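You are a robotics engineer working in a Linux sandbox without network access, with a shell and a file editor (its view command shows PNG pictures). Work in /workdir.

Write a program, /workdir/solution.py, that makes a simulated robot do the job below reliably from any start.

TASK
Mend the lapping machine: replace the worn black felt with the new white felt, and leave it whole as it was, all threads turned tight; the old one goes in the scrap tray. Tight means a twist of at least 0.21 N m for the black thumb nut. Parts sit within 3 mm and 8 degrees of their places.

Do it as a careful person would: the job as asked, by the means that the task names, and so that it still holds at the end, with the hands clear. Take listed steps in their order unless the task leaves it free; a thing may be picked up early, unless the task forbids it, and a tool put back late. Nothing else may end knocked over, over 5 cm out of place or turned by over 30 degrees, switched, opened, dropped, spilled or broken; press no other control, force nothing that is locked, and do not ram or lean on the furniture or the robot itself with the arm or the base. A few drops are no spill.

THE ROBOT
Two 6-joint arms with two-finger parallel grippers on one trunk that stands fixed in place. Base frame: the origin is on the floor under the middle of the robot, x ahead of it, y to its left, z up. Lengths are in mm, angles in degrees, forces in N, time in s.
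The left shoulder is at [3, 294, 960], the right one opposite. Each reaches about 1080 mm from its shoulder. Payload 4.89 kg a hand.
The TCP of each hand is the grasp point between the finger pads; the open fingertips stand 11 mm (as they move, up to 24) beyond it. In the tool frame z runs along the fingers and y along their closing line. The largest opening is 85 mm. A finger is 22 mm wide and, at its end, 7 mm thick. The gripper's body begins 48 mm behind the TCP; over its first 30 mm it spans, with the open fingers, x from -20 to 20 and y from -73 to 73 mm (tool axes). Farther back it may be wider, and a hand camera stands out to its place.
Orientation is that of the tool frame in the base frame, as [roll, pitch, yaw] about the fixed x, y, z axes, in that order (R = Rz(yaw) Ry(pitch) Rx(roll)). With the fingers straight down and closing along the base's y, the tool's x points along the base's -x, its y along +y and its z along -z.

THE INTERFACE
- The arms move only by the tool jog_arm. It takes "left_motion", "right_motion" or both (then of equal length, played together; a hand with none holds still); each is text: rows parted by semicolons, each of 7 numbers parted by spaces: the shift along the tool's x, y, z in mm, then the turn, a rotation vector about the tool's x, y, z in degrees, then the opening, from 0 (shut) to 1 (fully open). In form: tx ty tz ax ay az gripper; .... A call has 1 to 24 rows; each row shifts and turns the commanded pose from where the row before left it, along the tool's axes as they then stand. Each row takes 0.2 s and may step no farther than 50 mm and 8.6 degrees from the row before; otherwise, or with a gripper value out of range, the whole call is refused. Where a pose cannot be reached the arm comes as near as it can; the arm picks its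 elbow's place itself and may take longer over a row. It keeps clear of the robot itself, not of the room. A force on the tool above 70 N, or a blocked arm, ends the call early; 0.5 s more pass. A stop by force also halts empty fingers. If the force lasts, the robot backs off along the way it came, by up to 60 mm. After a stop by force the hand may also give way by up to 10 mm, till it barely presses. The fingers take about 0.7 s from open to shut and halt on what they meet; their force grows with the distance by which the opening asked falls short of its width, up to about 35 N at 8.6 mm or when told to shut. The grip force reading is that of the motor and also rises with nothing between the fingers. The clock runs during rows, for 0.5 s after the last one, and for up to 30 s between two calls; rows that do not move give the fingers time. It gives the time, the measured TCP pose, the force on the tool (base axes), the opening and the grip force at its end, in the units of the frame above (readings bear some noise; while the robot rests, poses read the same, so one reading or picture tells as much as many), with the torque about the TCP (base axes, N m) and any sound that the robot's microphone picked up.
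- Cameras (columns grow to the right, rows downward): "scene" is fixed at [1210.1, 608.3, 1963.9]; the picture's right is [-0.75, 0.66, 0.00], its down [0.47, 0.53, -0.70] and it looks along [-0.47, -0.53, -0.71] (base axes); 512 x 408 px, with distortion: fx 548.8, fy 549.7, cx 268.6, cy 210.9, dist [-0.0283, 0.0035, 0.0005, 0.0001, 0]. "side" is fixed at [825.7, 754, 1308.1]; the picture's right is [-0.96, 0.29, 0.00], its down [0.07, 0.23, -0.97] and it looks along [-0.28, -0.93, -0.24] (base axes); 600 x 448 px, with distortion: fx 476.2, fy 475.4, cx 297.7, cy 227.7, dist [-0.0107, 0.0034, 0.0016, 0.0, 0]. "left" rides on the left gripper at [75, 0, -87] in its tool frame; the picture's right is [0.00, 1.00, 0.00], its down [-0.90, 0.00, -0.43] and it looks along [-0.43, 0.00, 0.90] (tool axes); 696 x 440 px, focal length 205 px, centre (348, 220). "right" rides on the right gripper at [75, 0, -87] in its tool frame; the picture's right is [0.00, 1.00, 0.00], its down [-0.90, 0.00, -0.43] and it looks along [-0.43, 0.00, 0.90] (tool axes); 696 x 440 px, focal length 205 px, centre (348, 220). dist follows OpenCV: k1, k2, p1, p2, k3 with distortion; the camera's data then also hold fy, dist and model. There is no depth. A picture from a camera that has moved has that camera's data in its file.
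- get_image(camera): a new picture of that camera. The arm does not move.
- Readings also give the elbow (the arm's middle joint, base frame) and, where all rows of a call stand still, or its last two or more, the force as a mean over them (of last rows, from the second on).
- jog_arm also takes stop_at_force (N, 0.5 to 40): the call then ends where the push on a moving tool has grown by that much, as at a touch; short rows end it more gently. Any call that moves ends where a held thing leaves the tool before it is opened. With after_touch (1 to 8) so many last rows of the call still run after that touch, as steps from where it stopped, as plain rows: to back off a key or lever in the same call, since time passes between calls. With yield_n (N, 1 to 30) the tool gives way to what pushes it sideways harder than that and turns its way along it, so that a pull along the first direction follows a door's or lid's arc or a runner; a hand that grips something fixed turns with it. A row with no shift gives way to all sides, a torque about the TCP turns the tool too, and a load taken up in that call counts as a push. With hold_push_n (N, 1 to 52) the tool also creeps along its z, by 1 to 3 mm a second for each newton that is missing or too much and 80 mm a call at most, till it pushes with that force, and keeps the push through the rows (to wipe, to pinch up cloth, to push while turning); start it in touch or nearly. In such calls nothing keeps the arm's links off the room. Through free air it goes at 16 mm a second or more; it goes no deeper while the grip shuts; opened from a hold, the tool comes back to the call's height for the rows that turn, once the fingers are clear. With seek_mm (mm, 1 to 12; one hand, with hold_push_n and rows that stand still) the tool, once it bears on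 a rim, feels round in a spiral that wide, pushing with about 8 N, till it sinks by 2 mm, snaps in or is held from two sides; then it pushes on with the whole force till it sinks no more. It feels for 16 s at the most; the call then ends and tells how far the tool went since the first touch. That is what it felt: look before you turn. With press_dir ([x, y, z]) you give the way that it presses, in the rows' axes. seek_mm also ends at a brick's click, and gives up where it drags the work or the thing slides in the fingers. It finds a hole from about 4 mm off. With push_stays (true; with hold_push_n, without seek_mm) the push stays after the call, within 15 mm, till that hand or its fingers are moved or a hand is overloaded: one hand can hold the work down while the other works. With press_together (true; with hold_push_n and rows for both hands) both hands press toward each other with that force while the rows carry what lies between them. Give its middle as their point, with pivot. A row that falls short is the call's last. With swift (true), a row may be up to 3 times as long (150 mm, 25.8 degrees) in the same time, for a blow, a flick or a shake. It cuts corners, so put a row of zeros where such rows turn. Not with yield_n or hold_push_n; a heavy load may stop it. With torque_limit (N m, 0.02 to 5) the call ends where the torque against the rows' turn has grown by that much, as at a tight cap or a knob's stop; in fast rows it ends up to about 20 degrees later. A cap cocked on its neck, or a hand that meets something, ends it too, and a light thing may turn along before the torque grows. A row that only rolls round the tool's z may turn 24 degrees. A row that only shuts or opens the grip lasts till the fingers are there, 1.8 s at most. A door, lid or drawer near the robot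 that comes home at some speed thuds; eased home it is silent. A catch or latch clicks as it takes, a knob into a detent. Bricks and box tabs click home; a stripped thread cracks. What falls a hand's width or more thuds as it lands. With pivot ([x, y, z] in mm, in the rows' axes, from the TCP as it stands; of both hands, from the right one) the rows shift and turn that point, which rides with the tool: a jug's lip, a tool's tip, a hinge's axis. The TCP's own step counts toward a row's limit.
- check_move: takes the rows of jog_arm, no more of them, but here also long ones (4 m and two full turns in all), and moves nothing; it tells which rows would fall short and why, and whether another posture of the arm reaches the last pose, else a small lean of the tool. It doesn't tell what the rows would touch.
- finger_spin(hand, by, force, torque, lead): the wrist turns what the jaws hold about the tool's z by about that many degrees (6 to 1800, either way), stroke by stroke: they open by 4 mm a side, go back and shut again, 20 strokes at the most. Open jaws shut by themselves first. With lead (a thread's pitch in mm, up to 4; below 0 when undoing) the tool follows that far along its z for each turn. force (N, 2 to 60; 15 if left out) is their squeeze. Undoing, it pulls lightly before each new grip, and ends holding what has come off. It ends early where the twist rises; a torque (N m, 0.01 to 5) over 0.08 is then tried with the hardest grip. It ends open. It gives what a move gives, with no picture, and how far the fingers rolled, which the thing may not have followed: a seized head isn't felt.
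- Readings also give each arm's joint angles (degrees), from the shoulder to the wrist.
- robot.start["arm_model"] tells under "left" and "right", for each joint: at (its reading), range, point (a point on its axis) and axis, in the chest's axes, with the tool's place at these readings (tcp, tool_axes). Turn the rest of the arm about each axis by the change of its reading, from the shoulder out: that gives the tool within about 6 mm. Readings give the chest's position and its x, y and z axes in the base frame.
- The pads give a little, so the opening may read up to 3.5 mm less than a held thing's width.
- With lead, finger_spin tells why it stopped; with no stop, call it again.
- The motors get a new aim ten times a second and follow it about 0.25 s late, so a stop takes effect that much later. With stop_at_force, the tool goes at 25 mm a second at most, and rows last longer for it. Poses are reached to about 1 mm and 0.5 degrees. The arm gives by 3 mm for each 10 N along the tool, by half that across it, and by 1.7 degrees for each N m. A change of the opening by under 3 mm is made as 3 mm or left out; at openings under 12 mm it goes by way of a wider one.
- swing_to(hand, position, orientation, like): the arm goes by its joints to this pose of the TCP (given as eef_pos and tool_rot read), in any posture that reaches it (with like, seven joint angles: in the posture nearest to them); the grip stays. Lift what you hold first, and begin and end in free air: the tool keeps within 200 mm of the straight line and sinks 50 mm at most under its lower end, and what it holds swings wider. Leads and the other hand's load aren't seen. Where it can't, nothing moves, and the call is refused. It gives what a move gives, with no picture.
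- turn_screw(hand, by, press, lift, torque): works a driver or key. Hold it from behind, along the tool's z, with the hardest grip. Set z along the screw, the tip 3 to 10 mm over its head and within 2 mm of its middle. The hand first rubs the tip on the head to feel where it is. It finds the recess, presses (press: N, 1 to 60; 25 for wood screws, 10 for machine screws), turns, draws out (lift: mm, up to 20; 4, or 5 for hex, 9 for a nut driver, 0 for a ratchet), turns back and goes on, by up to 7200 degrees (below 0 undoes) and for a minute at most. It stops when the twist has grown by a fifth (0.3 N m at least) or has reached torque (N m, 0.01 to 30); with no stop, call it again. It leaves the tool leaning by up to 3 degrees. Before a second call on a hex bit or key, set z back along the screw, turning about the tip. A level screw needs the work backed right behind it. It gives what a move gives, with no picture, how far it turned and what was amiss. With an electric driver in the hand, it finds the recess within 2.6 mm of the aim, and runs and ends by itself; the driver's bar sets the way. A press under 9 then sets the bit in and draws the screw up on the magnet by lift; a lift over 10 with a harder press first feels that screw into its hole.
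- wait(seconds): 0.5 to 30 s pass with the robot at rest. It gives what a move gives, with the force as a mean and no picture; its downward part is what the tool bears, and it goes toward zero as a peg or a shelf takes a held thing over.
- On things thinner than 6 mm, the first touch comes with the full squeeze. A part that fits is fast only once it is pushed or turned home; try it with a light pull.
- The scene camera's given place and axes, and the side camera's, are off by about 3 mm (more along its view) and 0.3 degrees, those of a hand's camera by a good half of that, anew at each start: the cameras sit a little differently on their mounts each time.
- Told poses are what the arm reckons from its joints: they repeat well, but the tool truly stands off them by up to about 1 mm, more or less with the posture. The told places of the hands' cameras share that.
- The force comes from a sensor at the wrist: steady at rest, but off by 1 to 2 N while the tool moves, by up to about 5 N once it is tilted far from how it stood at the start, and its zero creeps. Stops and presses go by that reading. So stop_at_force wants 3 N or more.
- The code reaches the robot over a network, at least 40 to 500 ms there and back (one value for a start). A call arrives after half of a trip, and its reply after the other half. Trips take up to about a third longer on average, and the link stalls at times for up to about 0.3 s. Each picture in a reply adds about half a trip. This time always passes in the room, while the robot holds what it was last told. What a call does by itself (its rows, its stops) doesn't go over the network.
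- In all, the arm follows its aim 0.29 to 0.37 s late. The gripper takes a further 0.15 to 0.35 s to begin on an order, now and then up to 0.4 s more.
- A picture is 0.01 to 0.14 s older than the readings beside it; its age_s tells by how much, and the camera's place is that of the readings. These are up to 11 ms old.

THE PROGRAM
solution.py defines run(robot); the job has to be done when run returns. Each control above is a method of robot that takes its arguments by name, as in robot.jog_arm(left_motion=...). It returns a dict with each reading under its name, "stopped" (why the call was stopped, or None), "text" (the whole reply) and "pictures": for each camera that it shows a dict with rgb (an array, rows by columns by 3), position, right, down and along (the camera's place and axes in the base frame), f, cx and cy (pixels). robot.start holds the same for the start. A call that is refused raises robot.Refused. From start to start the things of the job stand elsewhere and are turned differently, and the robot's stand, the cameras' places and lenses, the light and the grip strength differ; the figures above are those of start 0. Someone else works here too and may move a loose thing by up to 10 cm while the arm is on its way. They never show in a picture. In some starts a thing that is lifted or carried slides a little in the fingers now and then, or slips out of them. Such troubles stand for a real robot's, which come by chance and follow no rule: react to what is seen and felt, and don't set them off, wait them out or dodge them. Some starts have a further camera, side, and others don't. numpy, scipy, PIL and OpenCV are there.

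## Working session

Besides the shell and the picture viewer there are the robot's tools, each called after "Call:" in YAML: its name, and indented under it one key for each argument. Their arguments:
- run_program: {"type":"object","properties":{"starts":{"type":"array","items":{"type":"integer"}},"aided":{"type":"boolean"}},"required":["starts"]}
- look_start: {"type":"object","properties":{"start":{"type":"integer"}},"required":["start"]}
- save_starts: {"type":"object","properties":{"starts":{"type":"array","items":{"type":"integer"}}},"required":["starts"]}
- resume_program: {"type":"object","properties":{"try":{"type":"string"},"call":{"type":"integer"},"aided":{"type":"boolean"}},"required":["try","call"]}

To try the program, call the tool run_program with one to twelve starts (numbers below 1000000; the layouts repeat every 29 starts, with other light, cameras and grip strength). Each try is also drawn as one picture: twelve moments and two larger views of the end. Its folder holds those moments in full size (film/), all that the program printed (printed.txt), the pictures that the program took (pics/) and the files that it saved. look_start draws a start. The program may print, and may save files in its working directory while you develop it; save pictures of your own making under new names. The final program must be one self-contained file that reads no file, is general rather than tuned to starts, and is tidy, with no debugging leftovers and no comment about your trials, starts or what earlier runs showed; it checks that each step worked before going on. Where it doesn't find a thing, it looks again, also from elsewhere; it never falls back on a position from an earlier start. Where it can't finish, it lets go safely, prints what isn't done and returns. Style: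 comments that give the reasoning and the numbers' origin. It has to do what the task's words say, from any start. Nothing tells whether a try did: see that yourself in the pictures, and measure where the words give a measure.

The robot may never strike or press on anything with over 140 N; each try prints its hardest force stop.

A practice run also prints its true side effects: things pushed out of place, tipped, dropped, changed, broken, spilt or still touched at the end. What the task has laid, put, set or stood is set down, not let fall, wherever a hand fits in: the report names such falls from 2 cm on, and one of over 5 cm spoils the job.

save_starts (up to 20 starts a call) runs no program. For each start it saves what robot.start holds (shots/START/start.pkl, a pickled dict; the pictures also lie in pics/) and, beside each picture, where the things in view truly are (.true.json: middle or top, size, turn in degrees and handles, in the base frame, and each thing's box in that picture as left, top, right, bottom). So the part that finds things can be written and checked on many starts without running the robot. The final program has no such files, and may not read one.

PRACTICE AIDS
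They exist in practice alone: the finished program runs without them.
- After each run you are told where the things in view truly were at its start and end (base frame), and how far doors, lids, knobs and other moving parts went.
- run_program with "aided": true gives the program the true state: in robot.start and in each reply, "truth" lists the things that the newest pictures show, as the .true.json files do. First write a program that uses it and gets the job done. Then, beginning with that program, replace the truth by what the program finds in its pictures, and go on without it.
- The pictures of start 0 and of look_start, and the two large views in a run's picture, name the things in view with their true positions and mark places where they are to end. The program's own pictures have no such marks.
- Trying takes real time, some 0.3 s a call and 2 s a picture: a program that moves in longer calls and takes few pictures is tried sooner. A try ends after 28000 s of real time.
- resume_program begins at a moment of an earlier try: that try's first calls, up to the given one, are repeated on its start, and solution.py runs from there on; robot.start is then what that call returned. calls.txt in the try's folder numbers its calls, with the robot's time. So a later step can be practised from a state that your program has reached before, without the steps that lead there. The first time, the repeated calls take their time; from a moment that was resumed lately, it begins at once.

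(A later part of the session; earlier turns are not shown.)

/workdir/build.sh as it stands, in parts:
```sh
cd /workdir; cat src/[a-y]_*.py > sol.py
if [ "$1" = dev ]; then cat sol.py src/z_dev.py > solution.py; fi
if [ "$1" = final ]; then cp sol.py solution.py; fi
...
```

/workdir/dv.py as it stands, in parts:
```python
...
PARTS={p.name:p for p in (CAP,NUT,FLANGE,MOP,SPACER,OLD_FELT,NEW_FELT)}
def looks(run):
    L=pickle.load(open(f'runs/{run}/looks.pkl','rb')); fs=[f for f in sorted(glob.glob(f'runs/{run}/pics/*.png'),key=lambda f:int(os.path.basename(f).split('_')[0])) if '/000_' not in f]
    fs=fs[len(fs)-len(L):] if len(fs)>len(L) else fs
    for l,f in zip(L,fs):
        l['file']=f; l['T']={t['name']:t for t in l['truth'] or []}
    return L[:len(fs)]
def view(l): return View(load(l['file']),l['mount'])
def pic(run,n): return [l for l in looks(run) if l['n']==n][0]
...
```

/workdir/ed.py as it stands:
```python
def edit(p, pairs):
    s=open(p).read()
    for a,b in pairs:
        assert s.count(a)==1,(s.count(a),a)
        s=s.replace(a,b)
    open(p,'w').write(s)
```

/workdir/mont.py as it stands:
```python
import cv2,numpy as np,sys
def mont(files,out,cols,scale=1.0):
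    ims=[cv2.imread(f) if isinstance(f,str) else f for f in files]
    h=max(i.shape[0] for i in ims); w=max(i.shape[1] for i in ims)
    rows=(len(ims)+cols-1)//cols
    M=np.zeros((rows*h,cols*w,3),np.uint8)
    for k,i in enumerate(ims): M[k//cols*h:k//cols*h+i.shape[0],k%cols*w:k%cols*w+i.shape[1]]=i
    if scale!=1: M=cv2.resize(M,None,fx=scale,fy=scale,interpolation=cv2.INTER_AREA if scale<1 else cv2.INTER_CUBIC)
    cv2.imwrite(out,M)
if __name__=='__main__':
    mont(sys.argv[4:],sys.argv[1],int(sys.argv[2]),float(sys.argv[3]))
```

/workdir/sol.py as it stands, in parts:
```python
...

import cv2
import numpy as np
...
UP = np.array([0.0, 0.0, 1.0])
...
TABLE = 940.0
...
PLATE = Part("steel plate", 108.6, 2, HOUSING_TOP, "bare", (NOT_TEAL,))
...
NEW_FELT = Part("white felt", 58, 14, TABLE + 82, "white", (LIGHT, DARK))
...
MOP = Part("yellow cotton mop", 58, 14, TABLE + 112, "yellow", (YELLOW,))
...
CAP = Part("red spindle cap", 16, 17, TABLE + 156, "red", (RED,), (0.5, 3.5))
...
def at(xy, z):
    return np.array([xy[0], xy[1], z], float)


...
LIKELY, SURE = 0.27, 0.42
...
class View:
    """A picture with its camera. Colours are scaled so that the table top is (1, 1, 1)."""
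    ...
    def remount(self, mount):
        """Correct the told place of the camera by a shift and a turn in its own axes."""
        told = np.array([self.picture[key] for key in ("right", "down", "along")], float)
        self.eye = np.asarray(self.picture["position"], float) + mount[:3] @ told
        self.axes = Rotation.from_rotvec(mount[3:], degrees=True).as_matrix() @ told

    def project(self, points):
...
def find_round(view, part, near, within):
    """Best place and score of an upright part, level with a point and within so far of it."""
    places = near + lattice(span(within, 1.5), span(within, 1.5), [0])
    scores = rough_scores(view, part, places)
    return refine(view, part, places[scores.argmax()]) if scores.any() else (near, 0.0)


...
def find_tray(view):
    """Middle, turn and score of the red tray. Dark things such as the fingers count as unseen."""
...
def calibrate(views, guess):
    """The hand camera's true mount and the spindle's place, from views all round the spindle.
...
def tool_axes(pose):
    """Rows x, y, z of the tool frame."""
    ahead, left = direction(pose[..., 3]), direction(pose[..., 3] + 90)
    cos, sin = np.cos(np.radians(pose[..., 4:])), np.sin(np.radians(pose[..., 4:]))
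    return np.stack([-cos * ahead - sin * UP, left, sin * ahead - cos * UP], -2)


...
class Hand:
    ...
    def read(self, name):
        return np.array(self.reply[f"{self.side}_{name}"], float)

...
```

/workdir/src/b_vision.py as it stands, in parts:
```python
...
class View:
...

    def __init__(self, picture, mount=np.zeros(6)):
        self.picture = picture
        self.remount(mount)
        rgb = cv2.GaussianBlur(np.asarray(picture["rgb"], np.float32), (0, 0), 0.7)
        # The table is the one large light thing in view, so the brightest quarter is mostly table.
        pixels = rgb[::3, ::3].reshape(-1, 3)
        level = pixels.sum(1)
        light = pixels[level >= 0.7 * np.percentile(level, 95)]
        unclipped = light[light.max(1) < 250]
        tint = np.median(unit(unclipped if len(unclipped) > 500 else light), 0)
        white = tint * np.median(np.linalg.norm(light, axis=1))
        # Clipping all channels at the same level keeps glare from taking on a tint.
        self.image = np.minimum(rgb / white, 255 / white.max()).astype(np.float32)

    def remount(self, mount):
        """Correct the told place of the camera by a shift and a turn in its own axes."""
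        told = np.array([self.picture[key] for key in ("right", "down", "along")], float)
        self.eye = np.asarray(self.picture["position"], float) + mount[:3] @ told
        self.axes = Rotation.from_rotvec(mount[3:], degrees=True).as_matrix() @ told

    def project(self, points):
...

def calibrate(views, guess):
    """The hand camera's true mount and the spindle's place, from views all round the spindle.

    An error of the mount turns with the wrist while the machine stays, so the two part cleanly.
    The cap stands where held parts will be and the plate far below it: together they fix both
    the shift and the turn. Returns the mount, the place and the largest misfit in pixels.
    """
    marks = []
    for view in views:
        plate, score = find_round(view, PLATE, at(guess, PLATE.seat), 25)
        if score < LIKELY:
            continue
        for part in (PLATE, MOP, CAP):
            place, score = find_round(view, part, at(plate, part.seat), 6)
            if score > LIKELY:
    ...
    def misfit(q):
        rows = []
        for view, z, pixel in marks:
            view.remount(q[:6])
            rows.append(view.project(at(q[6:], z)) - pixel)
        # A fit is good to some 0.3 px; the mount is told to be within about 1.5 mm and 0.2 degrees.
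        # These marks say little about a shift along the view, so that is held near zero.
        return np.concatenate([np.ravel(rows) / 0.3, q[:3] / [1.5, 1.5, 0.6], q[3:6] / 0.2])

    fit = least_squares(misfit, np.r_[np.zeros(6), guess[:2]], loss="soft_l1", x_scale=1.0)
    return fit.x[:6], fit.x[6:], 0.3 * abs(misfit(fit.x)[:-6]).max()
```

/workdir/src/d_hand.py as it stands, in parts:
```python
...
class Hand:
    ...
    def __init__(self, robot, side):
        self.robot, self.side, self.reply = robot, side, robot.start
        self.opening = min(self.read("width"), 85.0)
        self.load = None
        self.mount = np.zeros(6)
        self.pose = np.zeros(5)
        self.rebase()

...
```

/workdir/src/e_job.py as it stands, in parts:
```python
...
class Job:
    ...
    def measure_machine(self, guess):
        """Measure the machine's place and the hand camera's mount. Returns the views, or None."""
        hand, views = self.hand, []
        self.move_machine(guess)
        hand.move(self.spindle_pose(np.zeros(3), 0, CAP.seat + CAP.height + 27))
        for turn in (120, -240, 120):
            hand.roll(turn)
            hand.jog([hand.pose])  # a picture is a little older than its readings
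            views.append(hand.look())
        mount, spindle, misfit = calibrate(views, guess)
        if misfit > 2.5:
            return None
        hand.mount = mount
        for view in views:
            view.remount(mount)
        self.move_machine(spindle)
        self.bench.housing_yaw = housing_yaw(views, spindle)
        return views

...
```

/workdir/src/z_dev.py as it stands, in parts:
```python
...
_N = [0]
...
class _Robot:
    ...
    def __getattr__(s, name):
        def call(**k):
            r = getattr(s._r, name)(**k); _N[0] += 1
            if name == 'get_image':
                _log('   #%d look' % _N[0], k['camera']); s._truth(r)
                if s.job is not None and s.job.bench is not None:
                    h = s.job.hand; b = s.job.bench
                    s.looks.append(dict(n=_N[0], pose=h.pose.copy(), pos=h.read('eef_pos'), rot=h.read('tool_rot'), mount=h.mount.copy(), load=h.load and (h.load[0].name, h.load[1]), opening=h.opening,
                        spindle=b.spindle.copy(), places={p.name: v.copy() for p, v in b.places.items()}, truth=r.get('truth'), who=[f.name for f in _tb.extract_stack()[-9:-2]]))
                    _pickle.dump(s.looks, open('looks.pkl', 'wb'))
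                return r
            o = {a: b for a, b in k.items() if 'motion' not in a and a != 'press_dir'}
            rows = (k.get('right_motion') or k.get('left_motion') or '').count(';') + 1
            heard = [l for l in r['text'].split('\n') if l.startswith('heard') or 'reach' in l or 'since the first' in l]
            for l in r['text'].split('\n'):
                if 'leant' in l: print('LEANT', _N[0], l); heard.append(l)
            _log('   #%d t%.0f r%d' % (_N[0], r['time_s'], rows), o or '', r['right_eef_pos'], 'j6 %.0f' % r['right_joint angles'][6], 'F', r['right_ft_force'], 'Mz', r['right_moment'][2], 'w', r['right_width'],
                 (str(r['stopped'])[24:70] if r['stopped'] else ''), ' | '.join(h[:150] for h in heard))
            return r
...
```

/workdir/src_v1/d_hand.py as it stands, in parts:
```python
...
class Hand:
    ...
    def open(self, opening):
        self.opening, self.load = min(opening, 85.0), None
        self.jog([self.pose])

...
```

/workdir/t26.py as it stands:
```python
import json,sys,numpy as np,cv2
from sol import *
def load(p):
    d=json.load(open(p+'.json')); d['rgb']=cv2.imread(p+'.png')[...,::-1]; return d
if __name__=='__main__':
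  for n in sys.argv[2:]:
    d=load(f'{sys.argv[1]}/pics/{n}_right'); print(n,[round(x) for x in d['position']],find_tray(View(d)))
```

Call:
run_program:
  starts: [74,132,69,70,72,81,68,76,80,62]
  aided: true

```text
start 74: the program ran to its end; ended at 624 s after 307 calls; force stops 0; side effects: none; picture: runs/031_start74/film.png
truly, at the start (base frame, mm): lapping machine middle [721.0, 6.0, 1022.0], turned -83.0 degrees; white felt middle [669.0, 196.0, 947.0], turned -88.0 degrees; brass spacer middle [721.0, 6.0, 1044.0], turned -83.0 degrees; yellow cotton mop middle [721.0, 6.0, 1059.0], turned -83.0 degrees; clamp flange middle [721.0, 6.0, 1071.0], turned -83.0 degrees; black thumb nut middle [721.0, 6.0, 1083.0], turned -83.0 degrees; red spindle cap middle [721.0, 6.0, 1104.0], turned -83.0 degrees; worn black felt middle [721.0, 6.0, 1029.0], turned -83.0 degrees; scrap tray top [808.0, 187.0, 944.0], turned 98.0 degrees
truly, at the end (base frame, mm): lapping machine middle [721.0, 6.0, 1022.0], turned -82.0 degrees; white felt middle [722.0, 6.0, 1029.0], turned -101.0 degrees; brass spacer middle [722.0, 6.0, 1044.0], turned -81.0 degrees; yellow cotton mop middle [721.0, 6.0, 1059.0], turned -81.0 degrees; clamp flange middle [721.0, 6.0, 1071.0], turned -82.0 degrees; black thumb nut middle [721.0, 6.0, 1083.0], turned 178.0 degrees; red spindle cap middle [721.0, 6.0, 1104.0], turned -81.0 degrees; worn black felt middle [810.0, 188.0, 951.0], turned -60.0 degrees; scrap tray top [808.0, 187.0, 944.0], turned 98.0 degrees; scrap tray middle [808.0, 187.0, 952.0], turned 98.0 degrees; bench scale tare button middle [934.0, 110.0, 959.0], slid to -0.0 (shut 0.0, open 2.0); ink pad middle [985.0, 313.0, 948.0], turned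 -90.0 degrees
truly, parts that move: bench scale tare button slides from 0 (shut) to 2 (open) mm: -0 at the start, -0 to -0 on the way, -0 at the end; top drawer slides from 0 (shut) to 475 (open) mm: 0 at the start, 0 to 0 on the way, 0 at the end
calls 307

start 132: the program ran to its end; ended at 703 s after 337 calls; force stops 0; side effects: none; picture: runs/031_start132/film.png
truly, at the start (base frame, mm): lapping machine middle [721.0, 6.0, 1022.0], turned -83.0 degrees; white felt middle [669.0, 196.0, 947.0], turned -88.0 degrees; brass spacer middle [721.0, 6.0, 1044.0], turned -83.0 degrees; yellow cotton mop middle [721.0, 6.0, 1059.0], turned -83.0 degrees; clamp flange middle [721.0, 6.0, 1071.0], turned -83.0 degrees; black thumb nut middle [721.0, 6.0, 1083.0], turned -83.0 degrees; red spindle cap middle [721.0, 6.0, 1104.0], turned -83.0 degrees; worn black felt middle [721.0, 6.0, 1029.0], turned -83.0 degrees; scrap tray top [808.0, 187.0, 944.0], turned 98.0 degrees
truly, at the end (base frame, mm): lapping machine middle [721.0, 6.0, 1022.0], turned -83.0 degrees; white felt middle [722.0, 6.0, 1029.0], turned -102.0 degrees; brass spacer middle [722.0, 6.0, 1044.0], turned -81.0 degrees; yellow cotton mop middle [721.0, 6.0, 1059.0], turned -82.0 degrees; clamp flange middle [721.0, 6.0, 1071.0], turned -82.0 degrees; black thumb nut middle [721.0, 6.0, 1083.0], turned 175.0 degrees; red spindle cap middle [721.0, 6.0, 1104.0], turned -67.0 degrees; worn black felt middle [801.0, 184.0, 951.0], turned -59.0 degrees; scrap tray top [808.0, 187.0, 944.0], turned 98.0 degrees; scrap tray middle [808.0, 187.0, 952.0], turned 98.0 degrees; bench scale tare button middle [934.0, 110.0, 959.0], slid to -0.0 (shut 0.0, open 2.0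); ink pad middle [985.0, 313.0, 948.0], turned -90.0 degrees
truly, parts that move: bench scale tare button slides from 0 (shut) to 2 (open) mm: -0 at the start, -0 to -0 on the way, -0 at the end
the red spindle cap is not where it was; looking again
calls 337

start 69: the program ran to its end; ended at 662 s after 309 calls; force stops 0; side effects: none; picture: runs/031_start69/film.png
truly, at the start (base frame, mm): lapping machine middle [652.0, -186.0, 1022.0], turned -104.0 degrees; white felt middle [697.0, -1.0, 947.0], turned -105.0 degrees; brass spacer middle [652.0, -186.0, 1044.0], turned -104.0 degrees; yellow cotton mop middle [652.0, -186.0, 1059.0], turned -104.0 degrees; clamp flange middle [652.0, -186.0, 1071.0], turned -104.0 degrees; black thumb nut middle [652.0, -186.0, 1083.0], turned -104.0 degrees; red spindle cap middle [652.0, -186.0, 1104.0], turned -104.0 degrees; worn black felt middle [652.0, -186.0, 1029.0], turned -104.0 degrees; scrap tray top [724.0, 114.0, 944.0], turned -93.0 degrees
truly, at the end (base frame, mm): lapping machine middle [652.0, -186.0, 1022.0], turned -104.0 degrees; white felt middle [652.0, -186.0, 1029.0], turned -119.0 degrees; brass spacer middle [651.0, -186.0, 1044.0], turned -101.0 degrees; yellow cotton mop middle [651.0, -186.0, 1059.0], turned -93.0 degrees; clamp flange middle [652.0, -186.0, 1071.0], turned -104.0 degrees; black thumb nut middle [652.0, -186.0, 1083.0], turned 158.0 degrees; red spindle cap middle [652.0, -186.0, 1104.0], turned -109.0 degrees; worn black felt middle [722.0, 114.0, 951.0], turned -73.0 degrees; scrap tray top [724.0, 114.0, 944.0], turned -93.0 degrees; scrap tray middle [724.0, 114.0, 952.0], turned -93.0 degrees; bench scale tare button middle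 [834.0, -40.0, 959.0], slid to -0.0 (shut 0.0, open 2.0); bench scale middle [920.0, 15.0, 949.0], turned -90.0 degrees; polishing cloth middle [907.0, -197.0, 941.0], its own corners [[808.0, -94.0, 941.0], [802.0, -291.0, 941.0], [1001.0, -297.0, 941.0], [1007.0, -100.0, 941.0]], 100% lying open; ink pad middle [885.0, 163.0, 948.0], turned -90.0 degrees
truly, parts that move: bench scale tare button slides from 0 (shut) to 2 (open) mm: -0 at the start, -0 to -0 on the way, -0 at the end
calls 309

start 70: the program ran to its end; ended at 569 s after 305 calls; force stops 0; side effects: none; picture: runs/031_start70/film.png
truly, at the start (base frame, mm): lapping machine middle [631.0, -57.0, 1022.0], turned -65.0 degrees; white felt middle [584.0, 70.0, 947.0], turned -64.0 degrees; brass spacer middle [631.0, -57.0, 1044.0], turned -65.0 degrees; yellow cotton mop middle [631.0, -57.0, 1059.0], turned -65.0 degrees; clamp flange middle [631.0, -57.0, 1071.0], turned -65.0 degrees; black thumb nut middle [631.0, -57.0, 1083.0], turned -65.0 degrees; red spindle cap middle [631.0, -57.0, 1104.0], turned -65.0 degrees; worn black felt middle [631.0, -57.0, 1029.0], turned -65.0 degrees; scrap tray top [646.0, 262.0, 944.0], turned -85.0 degrees
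truly, at the end (base frame, mm): lapping machine middle [631.0, -57.0, 1022.0], turned -65.0 degrees; white felt middle [630.0, -57.0, 1029.0], turned -42.0 degrees; brass spacer middle [631.0, -57.0, 1044.0], turned -65.0 degrees; yellow cotton mop middle [631.0, -57.0, 1059.0], turned -65.0 degrees; clamp flange middle [631.0, -57.0, 1071.0], turned -66.0 degrees; black thumb nut middle [631.0, -57.0, 1083.0], turned -163.0 degrees; red spindle cap middle [631.0, -57.0, 1104.0], turned -64.0 degrees; worn black felt middle [648.0, 262.0, 951.0], turned -36.0 degrees; scrap tray top [646.0, 262.0, 944.0], turned -85.0 degrees; scrap tray middle [646.0, 262.0, 952.0], turned -85.0 degrees; bench scale tare button middle [834.0, 110.0, 959.0], slid to -0.0 (shut 0.0, open 2.0); polishing cloth middle [908.0, -47.0, 941.0], its own corners [[808.0, 57.0, 941.0], [802.0, -141.0, 941.0], [1001.0, -147.0, 941.0], [1007.0, 50.0, 941.0]], 100% lying open; bench scale middle [920.0, 165.0, 949.0], turned -90.0 degrees
truly, parts that move: bench scale tare button slides from 0 (shut) to 2 (open) mm: -0 at the start, -0 to -0 on the way, -0 at the end
calls 305

start 72: the program ran to its end; ended at 619 s after 306 calls; force stops 0; side effects: none; picture: runs/031_start72/film.png
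truly, at the start (base frame, mm): lapping machine middle [667.0, -183.0, 1022.0], turned -124.0 degrees; white felt middle [744.0, -18.0, 947.0], turned -112.0 degrees; brass spacer middle [667.0, -183.0, 1044.0], turned -124.0 degrees; yellow cotton mop middle [667.0, -183.0, 1059.0], turned -124.0 degrees; clamp flange middle [667.0, -183.0, 1071.0], turned -124.0 degrees; black thumb nut middle [667.0, -183.0, 1083.0], turned -124.0 degrees; red spindle cap middle [667.0, -183.0, 1104.0], turned -124.0 degrees; worn black felt middle [667.0, -183.0, 1029.0], turned -124.0 degrees; scrap tray top [693.0, 101.0, 944.0], turned -89.0 degrees
truly, at the end (base frame, mm): lapping machine middle [667.0, -183.0, 1022.0], turned -124.0 degrees; white felt middle [667.0, -182.0, 1029.0], turned -117.0 degrees; brass spacer middle [667.0, -183.0, 1044.0], turned -127.0 degrees; yellow cotton mop middle [667.0, -182.0, 1059.0], turned -124.0 degrees; clamp flange middle [667.0, -183.0, 1071.0], turned -126.0 degrees; black thumb nut middle [667.0, -183.0, 1083.0], turned 135.0 degrees; red spindle cap middle [667.0, -183.0, 1104.0], turned -122.0 degrees; worn black felt middle [694.0, 99.0, 951.0], turned -88.0 degrees; scrap tray top [693.0, 101.0, 944.0], turned -89.0 degrees; scrap tray middle [693.0, 101.0, 952.0], turned -89.0 degrees; bench scale tare button middle [834.0, -40.0, 959.0], slid to -0.0 (shut 0.0, open 2.0); bench scale middle [920.0, 15.0, 949.0], turned -90.0 degrees; polishing cloth middle [908.0, -197.0, 941.0], its own corners [[808.0, -93.0, 941.0], [802.0, -291.0, 941.0], [1001.0, -297.0, 941.0], [1007.0, -100.0, 941.0]], 100% lying open; ink pad middle [885.0, 163.0, 948.0], turned -90.0 degrees; tan leather gift tag middle [825.0, 265.0,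 941.0], turned -90.0 degrees
truly, parts that move: bench scale tare button slides from 0 (shut) to 2 (open) mm: -0 at the start, -0 to -0 on the way, -0 at the end
calls 306

start 81: the program ran to its end; ended at 700 s after 314 calls; force stops 0; side effects: none; picture: runs/031_start81/film.png
truly, at the start (base frame, mm): lapping machine middle [698.0, -60.0, 1022.0], turned -66.0 degrees; white felt middle [678.0, 65.0, 947.0], turned -101.0 degrees; brass spacer middle [698.0, -60.0, 1044.0], turned -66.0 degrees; yellow cotton mop middle [698.0, -60.0, 1059.0], turned -66.0 degrees; clamp flange middle [698.0, -60.0, 1071.0], turned -66.0 degrees; black thumb nut middle [698.0, -60.0, 1083.0], turned -66.0 degrees; red spindle cap middle [698.0, -60.0, 1104.0], turned -66.0 degrees; worn black felt middle [698.0, -60.0, 1029.0], turned -66.0 degrees; scrap tray top [715.0, 233.0, 944.0], turned -75.0 degrees
truly, at the end (base frame, mm): lapping machine middle [698.0, -60.0, 1022.0], turned -66.0 degrees; white felt middle [699.0, -60.0, 1029.0], turned -68.0 degrees; brass spacer middle [699.0, -60.0, 1044.0], turned -64.0 degrees; yellow cotton mop middle [698.0, -60.0, 1059.0], turned -66.0 degrees; clamp flange middle [699.0, -60.0, 1071.0], turned -66.0 degrees; black thumb nut middle [698.0, -60.0, 1083.0], turned -171.0 degrees; red spindle cap middle [698.0, -60.0, 1104.0], turned -65.0 degrees; worn black felt middle [714.0, 234.0, 951.0], turned -38.0 degrees; scrap tray top [715.0, 233.0, 944.0], turned -75.0 degrees; scrap tray middle [715.0, 233.0, 952.0], turned -75.0 degrees; bench scale tare button middle [834.0, 60.0, 959.0], slid to -0.0 (shut 0.0, open 2.0); bench scale middle [920.0, 115.0, 949.0], turned -90.0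 degrees; ink pad middle [885.0, 263.0, 948.0], turned -90.0 degrees; polishing cloth middle [908.0, -97.0, 941.0], its own corners [[808.0, 6.0, 941.0], [802.0, -191.0, 941.0], [1001.0, -197.0, 941.0], [1007.0, 0.0, 941.0]], 100% lying open; tan leather gift tag middle [825.0, 365.0, 941.0], turned -90.0 degrees
truly, parts that move: bench scale tare button slides from 0 (shut) to 2 (open) mm: -0 at the start, -0 to -0 on the way, -0 at the end
calls 314

start 68: the program ran to its end; ended at 651 s after 307 calls; force stops 0; side effects: none; picture: runs/031_start68/film.png
truly, at the start (base frame, mm): lapping machine middle [797.0, -137.0, 1022.0], turned -107.0 degrees; white felt middle [852.0, -43.0, 947.0], turned -119.0 degrees; brass spacer middle [797.0, -137.0, 1044.0], turned -107.0 degrees; yellow cotton mop middle [797.0, -137.0, 1059.0], turned -107.0 degrees; clamp flange middle [797.0, -137.0, 1071.0], turned -107.0 degrees; black thumb nut middle [797.0, -137.0, 1083.0], turned -107.0 degrees; red spindle cap middle [797.0, -137.0, 1104.0], turned -107.0 degrees; worn black felt middle [797.0, -137.0, 1029.0], turned -107.0 degrees; scrap tray top [865.0, 90.0, 944.0], turned -60.0 degrees
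truly, at the end (base frame, mm): lapping machine middle [797.0, -137.0, 1022.0], turned -107.0 degrees; white felt middle [797.0, -136.0, 1029.0], turned -49.0 degrees; brass spacer middle [797.0, -136.0, 1044.0], turned -106.0 degrees; yellow cotton mop middle [797.0, -136.0, 1059.0], turned -108.0 degrees; clamp flange middle [797.0, -136.0, 1071.0], turned -108.0 degrees; black thumb nut middle [797.0, -137.0, 1083.0], turned 148.0 degrees; red spindle cap middle [797.0, -137.0, 1104.0], turned -108.0 degrees; worn black felt middle [864.0, 90.0, 951.0], turned -129.0 degrees; scrap tray top [865.0, 90.0, 944.0], turned -60.0 degrees; scrap tray middle [865.0, 90.0, 952.0], turned -60.0 degrees; bench scale tare button middle [984.0, 10.0, 959.0], slid to -0.0 (shut 0.0, open 2.0); bench scale middle [1070.0, 65.0, 949.0], turned -90.0 degrees; ink pad middle [1035.0, 213.0, 948.0], turned -90.0 degrees; polishing cloth middle [1057.0, -147.0, 941.0], its own corners [[958.0, -44.0, 941.0], [952.0, -241.0, 941.0], [1151.0, -247.0, 941.0], [1157.0, -50.0, 941.0]], 100% lying open; tan leather gift tag middle [975.0, 315.0, 941.0], turned -90.0 degrees
truly, parts that move: bench scale tare button slides from 0 (shut) to 2 (open) mm: -0 at the start, -0 to -0 on the way, -0 at the end
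calls 307

start 76: the program ran to its end; ended at 646 s after 309 calls; force stops 0; side effects: none; picture: runs/031_start76/film.png
truly, at the start (base frame, mm): lapping machine middle [693.0, -148.0, 1022.0], turned -113.0 degrees; white felt middle [768.0, 14.0, 947.0], turned -107.0 degrees; brass spacer middle [693.0, -148.0, 1044.0], turned -113.0 degrees; yellow cotton mop middle [693.0, -148.0, 1059.0], turned -113.0 degrees; clamp flange middle [693.0, -148.0, 1071.0], turned -113.0 degrees; black thumb nut middle [693.0, -148.0, 1083.0], turned -113.0 degrees; red spindle cap middle [693.0, -148.0, 1104.0], turned -113.0 degrees; worn black felt middle [693.0, -148.0, 1029.0], turned -113.0 degrees; scrap tray top [761.0, 145.0, 944.0], turned -100.0 degrees
truly, at the end (base frame, mm): lapping machine middle [693.0, -148.0, 1022.0], turned -113.0 degrees; white felt middle [693.0, -148.0, 1029.0], turned -69.0 degrees; brass spacer middle [693.0, -148.0, 1044.0], turned -107.0 degrees; yellow cotton mop middle [693.0, -148.0, 1059.0], turned -112.0 degrees; clamp flange middle [693.0, -148.0, 1071.0], turned -112.0 degrees; black thumb nut middle [693.0, -148.0, 1083.0], turned 145.0 degrees; red spindle cap middle [693.0, -148.0, 1104.0], turned -109.0 degrees; worn black felt middle [759.0, 142.0, 951.0], turned -89.0 degrees; scrap tray top [761.0, 145.0, 944.0], turned -100.0 degrees; scrap tray middle [761.0, 145.0, 952.0], turned -100.0 degrees; bench scale tare button middle [884.0, 10.0, 959.0], slid to -0.0 (shut 0.0, open 2.0); bench scale middle [970.0, 65.0, 949.0], turned -90.0 degrees; polishing cloth middle [958.0, -147.0, 941.0], its own corners [[858.0, -43.0, 941.0], [852.0, -241.0, 941.0], [1051.0, -247.0, 941.0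], [1057.0, -50.0, 941.0]], 100% lying open; ink pad middle [935.0, 213.0, 948.0], turned -90.0 degrees
truly, parts that move: bench scale tare button slides from 0 (shut) to 2 (open) mm: -0 at the start, -0 to -0 on the way, -0 at the end
calls 309

start 80: the program ran to its end; ended at 650 s after 307 calls; force stops 0; side effects: none; picture: runs/031_start80/film.png
truly, at the start (base frame, mm): lapping machine middle [748.0, -224.0, 1022.0], turned -84.0 degrees; white felt middle [689.0, -44.0, 947.0], turned -92.0 degrees; brass spacer middle [748.0, -224.0, 1044.0], turned -84.0 degrees; yellow cotton mop middle [748.0, -224.0, 1059.0], turned -84.0 degrees; clamp flange middle [748.0, -224.0, 1071.0], turned -84.0 degrees; black thumb nut middle [748.0, -224.0, 1083.0], turned -84.0 degrees; red spindle cap middle [748.0, -224.0, 1104.0], turned -84.0 degrees; worn black felt middle [748.0, -224.0, 1029.0], turned -84.0 degrees; scrap tray top [795.0, 94.0, 944.0], turned -75.0 degrees
truly, at the end (base frame, mm): lapping machine middle [748.0, -224.0, 1022.0], turned -84.0 degrees; white felt middle [749.0, -224.0, 1029.0], turned -107.0 degrees; brass spacer middle [748.0, -224.0, 1044.0], turned -87.0 degrees; yellow cotton mop middle [749.0, -224.0, 1059.0], turned -83.0 degrees; clamp flange middle [748.0, -224.0, 1071.0], turned -84.0 degrees; black thumb nut middle [748.0, -224.0, 1083.0], turned 175.0 degrees; red spindle cap middle [748.0, -224.0, 1104.0], turned -84.0 degrees; worn black felt middle [797.0, 91.0, 951.0], turned -117.0 degrees; scrap tray top [795.0, 94.0, 944.0], turned -75.0 degrees; scrap tray middle [795.0, 94.0, 952.0], turned -75.0 degrees; bench scale tare button middle [934.0, -40.0, 959.0], slid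 to -0.0 (shut 0.0, open 2.0); polishing cloth middle [1008.0, -197.0, 941.0], its own corners [[908.0, -93.0, 941.0], [902.0, -291.0, 941.0], [1101.0, -297.0, 941.0], [1107.0, -100.0, 941.0]], 100% lying open; bench scale middle [1020.0, 15.0, 949.0], turned -90.0 degrees; ink pad middle [985.0, 163.0, 948.0], turned -90.0 degrees
truly, parts that move: bench scale tare button slides from 0 (shut) to 2 (open) mm: -0 at the start, -0 to -0 on the way, -0 at the end
calls 307

start 62: the program ran to its end; ended at 658 s after 304 calls; force stops 0; side effects: none; picture: runs/031_start62/film.png
truly, at the start (base frame, mm): lapping machine middle [715.0, -191.0, 1022.0], turned -95.0 degrees; white felt middle [745.0, 10.0, 947.0], turned -90.0 degrees; brass spacer middle [715.0, -191.0, 1044.0], turned -95.0 degrees; yellow cotton mop middle [715.0, -191.0, 1059.0], turned -95.0 degrees; clamp flange middle [715.0, -191.0, 1071.0], turned -95.0 degrees; black thumb nut middle [715.0, -191.0, 1083.0], turned -95.0 degrees; red spindle cap middle [715.0, -191.0, 1104.0], turned -95.0 degrees; worn black felt middle [715.0, -191.0, 1029.0], turned -95.0 degrees; scrap tray top [747.0, 147.0, 944.0], turned -164.0 degrees
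truly, at the end (base frame, mm): lapping machine middle [715.0, -191.0, 1022.0], turned -95.0 degrees; white felt middle [715.0, -192.0, 1029.0], turned -105.0 degrees; brass spacer middle [715.0, -192.0, 1044.0], turned -92.0 degrees; yellow cotton mop middle [715.0, -192.0, 1059.0], turned -94.0 degrees; clamp flange middle [715.0, -192.0, 1071.0], turned -95.0 degrees; black thumb nut middle [715.0, -191.0, 1083.0], turned 163.0 degrees; red spindle cap middle [715.0, -191.0, 1104.0], turned -94.0 degrees; worn black felt middle [745.0, 144.0, 951.0], turned -41.0 degrees; scrap tray top [747.0, 147.0, 944.0], turned -164.0 degrees; scrap tray middle [747.0, 147.0, 952.0], turned -164.0 degrees; bench scale tare button middle [934.0, 10.0, 959.0], slid to -0.0 (shut 0.0, open 2.0); polishing cloth middle [1008.0, -147.0, 941.0], its own corners [[908.0, -43.0, 941.0], [902.0, -241.0, 941.0], [1101.0, -247.0, 941.0], [1107.0, -50.0, 941.0]], 100% lying open; bench scale middle [1020.0, 65.0, 949.0], turned -90.0 degrees
truly, parts that move: bench scale tare button slides from 0 (shut) to 2 (open) mm: -0 at the start, -0 to -0 on the way, -0 at the end
calls 304
```

```bash
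cd /workdir && python3 t13.py 031 | cut -c1-170; cat > t30.py <<'EOF'
from t26 import *
np.set_printoptions(precision=2,suppress=True)
r='runs/024_start103/pics/'
V=[View(load(r+n+'_right')) for n in ('008','012','015')]
m,s,mis=calibrate(V,np.array([721.,6])); print(m,s,mis)
for n in ('020','023','189','191'):
    print(n,find_tray(View(load(r+n+'_right'),m)))
import pickle,glob
for f in sorted(glob.glob('runs/031_*/bench.pkl')+glob.glob('runs/025_*/bench.pkl')):
    print(f[5:17],pickle.load(open(f,'rb'))['mount'])
EOF
python3 t30.py; for s in 74 132 69 68; do grep -m1 "TRUE scrap" runs/031_start$s/log.txt; grep "find_tray" runs/031_start$s/log.txt | head -4 | cut -c16-50 | tr '\n' ' '; echo; done
```

```text
start132  unscrew side 4.3 z -6.1 0.5 free-tries 2 | screw side 3.9 z -0.8 4.6 turned 2159 + 15 Mz 0.35 all side 4.3 z -6.1 4.6
start62   unscrew side 4.2 z -4.6 1.1 free-tries 2 | screw side 3.0 z 0.0 4.9 turned 2166 + 12 Mz 0.36 all side 4.2 z -4.6 4.9
start68   unscrew side 3.4 z -6.1 0.1 free-tries 2 | screw side 3.3 z -0.5 3.4 turned 2157 + 14 Mz 0.37 all side 3.4 z -6.1 3.4
start69   unscrew side 3.2 z -5.5 0.8 free-tries 2 | screw side 3.1 z 0.0 3.5 turned 2164 + 11 Mz 0.28 all side 3.2 z -5.5 3.5
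start70   unscrew side 2.8 z -4.9 1.4 free-tries 2 | screw side 2.5 z -0.6 5.4 turned 2156 + 12 Mz 0.3 all side 2.9 z -4.9 5.4
start72   unscrew side 3.3 z -5.9 0.8 free-tries 2 | screw side 5.2 z -1.3 2.7 turned 2164 + 12 Mz 0.36 all side 5.2 z -5.9 2.7
start74   unscrew side 1.8 z -5.3 1.4 free-tries 2 | screw side 3.2 z -0.3 3.1 turned 2162 + 11 Mz 0.34 all side 3.2 z -5.3 3.1
start76   unscrew side 2.8 z -5.5 1.1 free-tries 2 | screw side 3.9 z -0.6 5.4 turned 2155 + 15 Mz 0.36 all side 3.9 z -5.5 5.4
start80   unscrew side 1.0 z -5.8 1.6 free-tries 2 | screw side 2.0 z 0.1 4.9 turned 2164 + 11 Mz 0.34 all side 2.7 z -5.8 4.9
start81   unscrew side 2.2 z -5.9 0.7 free-tries 2 | screw side 2.9 z -4.8 4.2 turned 2154 + 18 Mz 0.38 all side 3.3 z -5.9 4.2
white [0.43, 0.47, 0.49, 0.52, 0.52, 0.55] 0.6
spacer [0.46, 0.55, 0.56, 0.57, 0.58, 0.58] 0.62
mop [0.56, 0.59, 0.62, 0.63, 0.65, 0.66] 0.69
flange [0.43, 0.43, 0.44, 0.45, 0.49, 0.49] 0.57
nut [0.64, 0.66, 0.67, 0.69, 0.71, 0.71] 0.74
cap [0.0, 0.56, 0.57, 0.58, 0.59, 0.6] 0.65
set cap [0.55, 0.57, 0.59, 0.59, 0.59, 0.6] 0.65
set nut [0.64, 0.66, 0.67, 0.7, 0.7, 0.71] 0.74
set flange [0.41, 0.43, 0.43, 0.46, 0.48, 0.5] 0.56
set mop [0.54, 0.58, 0.63, 0.63, 0.64, 0.66] 0.69
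set spacer [0.45, 0.55, 0.56, 0.56, 0.58, 0.59] 0.63
set worn [0.44, 0.45, 0.46, 0.46, 0.46, 0.46] 0.56
[-0.77  2.79 -0.41 -1.01 -0.15 -0.08] [722.69   5.91] 0.39815679602170917
020 (array([804., 184.]), np.float64(5.0), 0.9175344109535217)
023 (array([802., 186.]), np.float64(10.0), 0.9199503064155579)
189 (array([812., 186.]), np.float64(5.0), 0.602894127368927)
191 (array([810., 186.]), np.float64(10.0), 0.5976255536079407)
025_start103 [-0.97  2.71 -0.42 -1.01 -0.16 -0.09]
025_start110 [-1.68 -1.53  0.09  0.03  0.1   0.01]
031_start132 [-0.62  3.46 -0.39 -0.46  0.05  0.01]
031_start62/ [ 1.45  0.84 -0.34 -0.41  0.01  0.03]
031_start68/ [-2.    1.36 -0.32 -0.17 -0.06 -0.06]
031_start69/ [-0.32 -3.12  0.28  0.77  0.02  0.  ]
031_start70/ [-1.2  -0.76 -0.09 -0.09  0.01 -0.02]
031_start72/ [ 0.25 -0.79 -0.05 -0.03  0.12  0.06]
031_start74/ [-0.32 -0.62  0.14  0.19 -0.06 -0.04]
031_start76/ [ 1.9   0.98 -0.37 -0.55 -0.04  0.01]
031_start80/ [-0.85  0.88 -0.33 -0.21  0.   -0.02]
031_start81/ [ 1.32  0.15 -0.35 -0.45  0.04  0.04]
      TRUE scrap tray [808.0, 187.0, 952.0] yaw 98.0 tilt 0
> ([810. 188.] 10.00 0.95) (1.9s) > ([812. 184.] 5.00 0.88) (1.4s) > ([808. 186.] 5.00 0.74) (1.5s) > ([810. 188.] 5.00 0.48) (1.2s) 
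      TRUE scrap tray [808.0, 187.0, 952.0] yaw 98.0 tilt 0
> ([804. 184.] 10.00 0.94) (3.3s) > ([804. 186.] 5.00 0.85) (1.7s) > ([808. 184.] 5.00 0.66) (1.6s) > ([806. 186.] 5.00 0.77) (1.3s) 
      TRUE scrap tray [724.0, 114.0, 952.0] yaw -93.0 tilt 0
> ([734. 118.] 85.00 0.74) (1.7s) > ([738. 116.] 85.00 0.91) (1.8s) > ([722. 112.] 85.00 0.69) (1.1s) > ([724. 110.] 85.00 0.63) (1.5s) 
      TRUE scrap tray [865.0, 90.0, 952.0] yaw -60.0 tilt 0
> ([864.  90.] 30.00 0.95) (1.6s) > ([868.  90.] 30.00 0.43) (1.7s) > ([866.  90.] 30.00 0.66) (1.3s) > ([866.  88.] 30.00 0.41) (1.2s) 
```

```bash
cd /workdir && cat > t31.py <<'EOF'
from dv import *
from multiprocessing import Pool
cv2.setNumThreads(1)
def marks_of(views,guess):
    marks=[]
    for v in views:
        v.remount(np.zeros(6))
        plate,score=find_round(v,PLATE,at(guess,PLATE.seat),25)
        if score<LIKELY: continue
        for part in (PLATE,MOP,CAP):
            place,score=find_round(v,part,at(plate,part.seat),6)
            if score>LIKELY: marks.append((v,part,v.project(place+part.height/2*UP)))
    return marks
def cal(marks,guess,sig,rot,loss):
    def misfit(q):
        rows=[]
        for v,part,pixel in marks:
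            v.remount(q[:6]); rows.append((v.project(at(q[6:],part.seat+part.height/2))-pixel)/sig[part])
        return np.concatenate([np.ravel(rows),q[:3]/[1.5,1.5,0.6],q[3:6]/rot])
    f=least_squares(misfit,np.r_[np.zeros(6),guess[:2]],loss=loss,x_scale=1.0); return f.x[:6],f.x[6:]
S=lambda a,b,c:{PLATE:a,MOP:b,CAP:c}
VAR={'now':(S(.3,.3,.3),.2,'soft_l1'),'lin':(S(.3,.3,.3),.2,'linear'),'lin.6':(S(.6,.6,.6),.2,'linear'),'norot':(S(.3,.3,.3),.01,'soft_l1'),'norot plate1':(S(1,.3,.3),.01,'soft_l1'),'lin plate1':(S(1,.6,.6),.2,'linear'),'norot nomop':(S(.3,9,.3),.01,'soft_l1'),'zero':None}
def one(d):
    run=d[5:]; L=looks(run)
    cl=[l for l in L if 'measure_machine' in l['who']][:3]
    T={}
    for l in L[:6]: T.update(l['T'])
    sp=np.array(T['lapping machine']['centre'][:2],float)
    marks=marks_of([view(l) for l in cl],cl[0]['spindle'])
    out={}
    picks=[(l,view(l)) for l in L if 'pick' in l['who'] or 'set_down' in l['who']]; far=[(l,view(l)) for l in L if 'survey' in l['who']][:2]
    for k,a in VAR.items():
        m,s=cal(marks,cl[0]['spindle'],*a) if a else (np.zeros(6),sp)
        e={'spindle':[s-sp],'pick':[],'far':[]}
        for l,v in picks:
            v.remount(m)
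            for n,p in PARTS.items():
                t=l['T'].get(n)
                if t and 'centre' in t and t['centre'][2]<950 and np.linalg.norm(l['pos'][:2]-t['centre'][:2])<15:
                    pl,sc=find_round(v,p,at(t['centre'],TABLE),5)
                    if sc>LIKELY: e['pick'].append(tool_axes(np.r_[l['pose'][:4],0])[:2,:2]@(pl[:2]-t['centre'][:2]))
        for l,v in far:
            v.remount(m); t=l['T'].get('white felt')
            if t:
                pl,sc=find_round(v,NEW_FELT,at(t['centre'],TABLE),14)
                if sc>LIKELY: e['far'].append(pl[:2]-t['centre'][:2])
        out[k]=e
    return out
if __name__=='__main__':
    R=Pool(2).map(one,sorted(glob.glob('runs/020_*')+glob.glob('runs/031_*')+glob.glob('runs/025_*')))
    pickle.dump(R,open('/tmp/cal.pkl','wb')); np.set_printoptions(precision=2)
    for k in VAR:
        print(k.ljust(13),end='')
        for w in ('spindle','pick','far'):
            E=np.array([x for r in R for x in r[k][w]]); print('|',w,'mean',E.mean(0),'sd',E.std(0),'max %.1f'%np.linalg.norm(E,axis=1).max(),end=' ')
        print()
EOF
time python3 t31.py
```

```text
now          | spindle mean [-0.13 -0.21] sd [0.53 0.63] max 1.6 | pick mean [-0.02 -0.19] sd [0.79 0.7 ] max 3.5 | far mean [-0.8  -0.34] sd [2.18 1.  ] max 7.5 
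lin          | spindle mean [-0.15 -0.19] sd [0.53 0.63] max 1.6 | pick mean [ 0.01 -0.19] sd [0.78 0.7 ] max 3.2 | far mean [-0.68 -0.31] sd [1.85 0.99] max 6.0 
lin.6        | spindle mean [-0.15 -0.19] sd [0.54 0.63] max 1.6 | pick mean [ 0.02 -0.19] sd [0.77 0.69] max 3.2 | far mean [-0.53 -0.2 ] sd [1.46 1.1 ] max 4.9 
norot        | spindle mean [-0.15 -0.2 ] sd [0.51 0.62] max 1.5 | pick mean [ 0.04 -0.2 ] sd [0.74 0.71] max 2.5 | far mean [-0.1  -0.27] sd [1.   0.94] max 3.6 
norot plate1 | spindle mean [-0.16 -0.17] sd [0.51 0.62] max 1.5 | pick mean [-0.   -0.19] sd [0.78 0.7 ] max 2.9 | far mean [-0.26 -0.18] sd [1.03 1.14] max 2.8 
lin plate1   | spindle mean [-0.17 -0.16] sd [0.53 0.62] max 1.5 | pick mean [ 0.02 -0.18] sd [0.79 0.7 ] max 3.4 | far mean [-0.57 -0.2 ] sd [1.27 1.17] max 4.6 
norot nomop  | spindle mean [-0.13 -0.21] sd [0.52 0.62] max 1.5 | pick mean [-0.1  -0.23] sd [0.72 0.7 ] max 2.5 | far mean [-0.09 -0.17] sd [0.94 0.91] max 3.5 
zero         | spindle mean [0. 0.] sd [0. 0.] max 0.0 | pick mean [ 0.09 -0.2 ] sd [1.5  1.18] max 5.0 | far mean [-0.45 -0.17] sd [1.58 1.56] max 5.3 
real	0m30.646s
user	0m55.776s
sys	0m1.583s
```

```bash
cd /workdir && python3 - <<'EOF'
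from ed import edit
edit('src/b_vision.py', [
("""    def __init__(self, picture, mount=np.zeros(6)):
        self.picture = picture
        self.remount(mount)
""", """    def __init__(self, picture, mount=np.zeros(3)):
        self.picture = picture
        self.axes = np.array([picture[key] for key in ("right", "down", "along")], float)
        self.remount(mount)
"""),
("""        \"\"\"Correct the told place of the camera by a shift and a turn in its own axes.\"\"\"
        told = np.array([self.picture[key] for key in ("right", "down", "along")], float)
        self.eye = np.asarray(self.picture["position"], float) + mount[:3] @ told
        self.axes = Rotation.from_rotvec(mount[3:], degrees=True).as_matrix() @ told
""", """        \"\"\"Correct the told place of the camera by a shift along its own axes.\"\"\"
        self.eye = np.asarray(self.picture["position"], float) + mount @ self.axes
"""),
("""    The cap stands where held parts will be and the plate far below it: together they fix both
    the shift and the turn. Returns the mount, the place and the largest misfit in pixels.
""", """    The mount is also turned, but by under a pixel, and the shift makes up for that at the hand's
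    working distance. Returns the shift, the place and the largest misfit in pixels.
"""),
("""            view.remount(q[:6])
            rows.append(view.project(at(q[6:], z)) - pixel)
        # A fit is good to some 0.3 px; the mount is told to be within about 1.5 mm and 0.2 degrees.
        # These marks say little about a shift along the view, so that is held near zero.
        return np.concatenate([np.ravel(rows) / 0.3, q[:3] / [1.5, 1.5, 0.6], q[3:6] / 0.2])

    fit = least_squares(misfit, np.r_[np.zeros(6), guess[:2]], loss="soft_l1", x_scale=1.0)
    return fit.x[:6], fit.x[6:], 0.3 * abs(misfit(fit.x)[:-6]).max()
""", """            view.remount(q[:3])
            rows.append(view.project(at(q[3:], z)) - pixel)
        # A fit is good to some 0.3 px, and the mount is told to be within about 1.5 mm.
        # These marks say little about a shift along the view, so that is held near zero.
        return np.concatenate([np.ravel(rows) / 0.3, q[:3] / [1.5, 1.5, 0.6]])

    fit = least_squares(misfit, np.r_[np.zeros(3), guess[:2]], loss="soft_l1", x_scale=1.0)
    return fit.x[:3], fit.x[3:], 0.3 * abs(misfit(fit.x)[:-3]).max()
"""),
])
edit('src/d_hand.py', [("self.mount = np.zeros(6)", "self.mount = np.zeros(3)")])
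edit('dv.py', [("View(load(l['file']),l['mount'])", "View(load(l['file']),l['mount'][:3])")])
edit('src/z_dev.py', [("""            for l in r['text'].split('\\n'):
                if 'leant' in l: print('LEANT', _N[0], l); heard.append(l)
""", """            for l in r['text'].split('\\n'):
                if 'leant' in l: print('LEANT', _N[0], l); heard.append(l)
                if not l.startswith(('time_s', 'left_', 'right_', 'chest', 'right joints', 'left joints')): print(_N[0], l, file=open('other.txt', 'a'))
""")])
EOF
sh build.sh dev; cat > t32.py <<'EOF'
from dv import *
from multiprocessing import Pool
cv2.setNumThreads(1)
def one(d):
    L=looks(d[5:]); cl=[l for l in L if 'measure_machine' in l['who']][:3]
    T={}
    for l in L[:6]: T.update(l['T'])
    if len(cl)<3 or 'lapping machine' not in T: return None
    for l in cl: l['mount']=np.zeros(3)
    m,s,mis=calibrate([view(l) for l in cl],cl[0]['spindle'])
    return np.r_[m,s-T['lapping machine']['centre'][:2],mis]
R=np.array([r for r in Pool(2).map(one,[f[:-10] for f in sorted(glob.glob('runs/0[123]*/looks.pkl')) if f[5:8]>='014']) if r is not None])
np.set_printoptions(precision=2); print(len(R),R.mean(0),R.std(0),abs(R).max(0))
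EOF
python3 t32.py
```

```text
78 [ 0.05  0.02 -0.84 -0.13  0.    0.75] [1.02 0.98 1.57 0.67 0.72 0.28] [2.06 2.94 6.51 2.03 1.46 1.8 ]
```

```bash
cd /workdir && python3 - <<'EOF'
s=open('t31.py').read()
s=s.replace("np.zeros(6))","np.zeros(3))").replace("v.remount(q[:6])","v.remount(q[:3])").replace("at(q[6:]","at(q[3:]").replace("q[:3]/[1.5,1.5,0.6],q[3:6]/rot","q[:3]/[1.5,1.5,rot]").replace("np.r_[np.zeros(6),guess[:2]]","np.r_[np.zeros(3),guess[:2]]").replace("f.x[:6],f.x[6:]","f.x[:3],f.x[3:]").replace("(np.zeros(6),sp)","(np.zeros(3),sp)")
i=s.index("VAR={"); j=s.index("\n",i)
s=s[:i]+"VAR={'.6':(S(.3,.3,.3),.6,'soft_l1'),'.01':(S(.3,.3,.3),.01,'soft_l1'),'2.5':(S(.3,.3,.3),2.5,'soft_l1'),'lin1.5':(S(.5,.5,.5),1.5,'linear'),'1.5 s.5':(S(.5,.5,.5),1.5,'soft_l1'),'2.5 nomop':(S(.3,9,.3),2.5,'soft_l1')}"+s[j:]
s=s.replace("glob.glob('runs/025_*')","glob.glob('runs/025_*')+glob.glob('runs/016_*')")
open('t31.py','w').write(s)
EOF
python3 t31.py
```

```text
.6           | spindle mean [-0.13 -0.14] sd [0.65 0.7 ] max 2.3 | pick mean [ 0.04 -0.19] sd [0.79 0.78] max 2.9 | far mean [ 0.01 -0.25] sd [1.06 1.04] max 3.6 
.01          | spindle mean [-0.12 -0.14] sd [0.66 0.7 ] max 2.3 | pick mean [ 0.06 -0.19] sd [0.8  0.77] max 3.0 | far mean [-0.2  -0.13] sd [1.22 1.31] max 4.5 
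2.5          | spindle mean [-0.14 -0.14] sd [0.64 0.7 ] max 2.3 | pick mean [ 0.02 -0.19] sd [0.81 0.78] max 3.1 | far mean [ 0.13 -0.34] sd [1.16 1.07] max 4.7 
lin1.5       | spindle mean [-0.14 -0.13] sd [0.66 0.7 ] max 2.3 | pick mean [ 0.03 -0.19] sd [0.79 0.78] max 2.9 | far mean [-0.06 -0.22] sd [1.04 1.01] max 3.2 
1.5 s.5      | spindle mean [-0.14 -0.14] sd [0.65 0.7 ] max 2.3 | pick mean [ 0.03 -0.19] sd [0.79 0.78] max 3.0 | far mean [ 0.05 -0.26] sd [1.05 1.  ] max 3.8 
2.5 nomop    | spindle mean [-0.11 -0.14] sd [0.65 0.7 ] max 2.2 | pick mean [-0.07 -0.21] sd [0.81 0.79] max 3.1 | far mean [ 0.17 -0.2 ] sd [1.17 1.1 ] max 4.9 
```

```bash
cd /workdir && python3 - <<'EOF'
from ed import edit
edit('src/b_vision.py', [
("""        # A fit is good to some 0.3 px, and the mount is told to be within about 1.5 mm.
        # These marks say little about a shift along the view, so that is held near zero.
        return np.concatenate([np.ravel(rows) / 0.3, q[:3] / [1.5, 1.5, 0.6]])
""", """        # A mark is good to half a pixel, and the mount is told to be within about 1.5 mm.
        return np.concatenate([np.ravel(rows) / 0.5, q[:3] / 1.5])
"""),
("0.3 * abs(misfit(fit.x)[:-3]).max()", "0.5 * abs(misfit(fit.x)[:-3]).max()"),
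("    if misfit > 2.5:", "    if misfit > 2.5:") if False else ("import cv2", "import cv2") if False else ("def calibrate(views, guess):", "def calibrate(views, guess):"),
])
edit('src/e_job.py', [("        if misfit > 2.5:\n", "        if misfit > 3:\n")])
EOF
sh build.sh dev; python3 t32.py
```

```text
78 [ 0.05  0.02 -0.98 -0.14  0.01  0.69] [1.02 0.97 2.03 0.67 0.72 0.25] [2.05 2.93 7.19 2.03 1.46 1.49]
```

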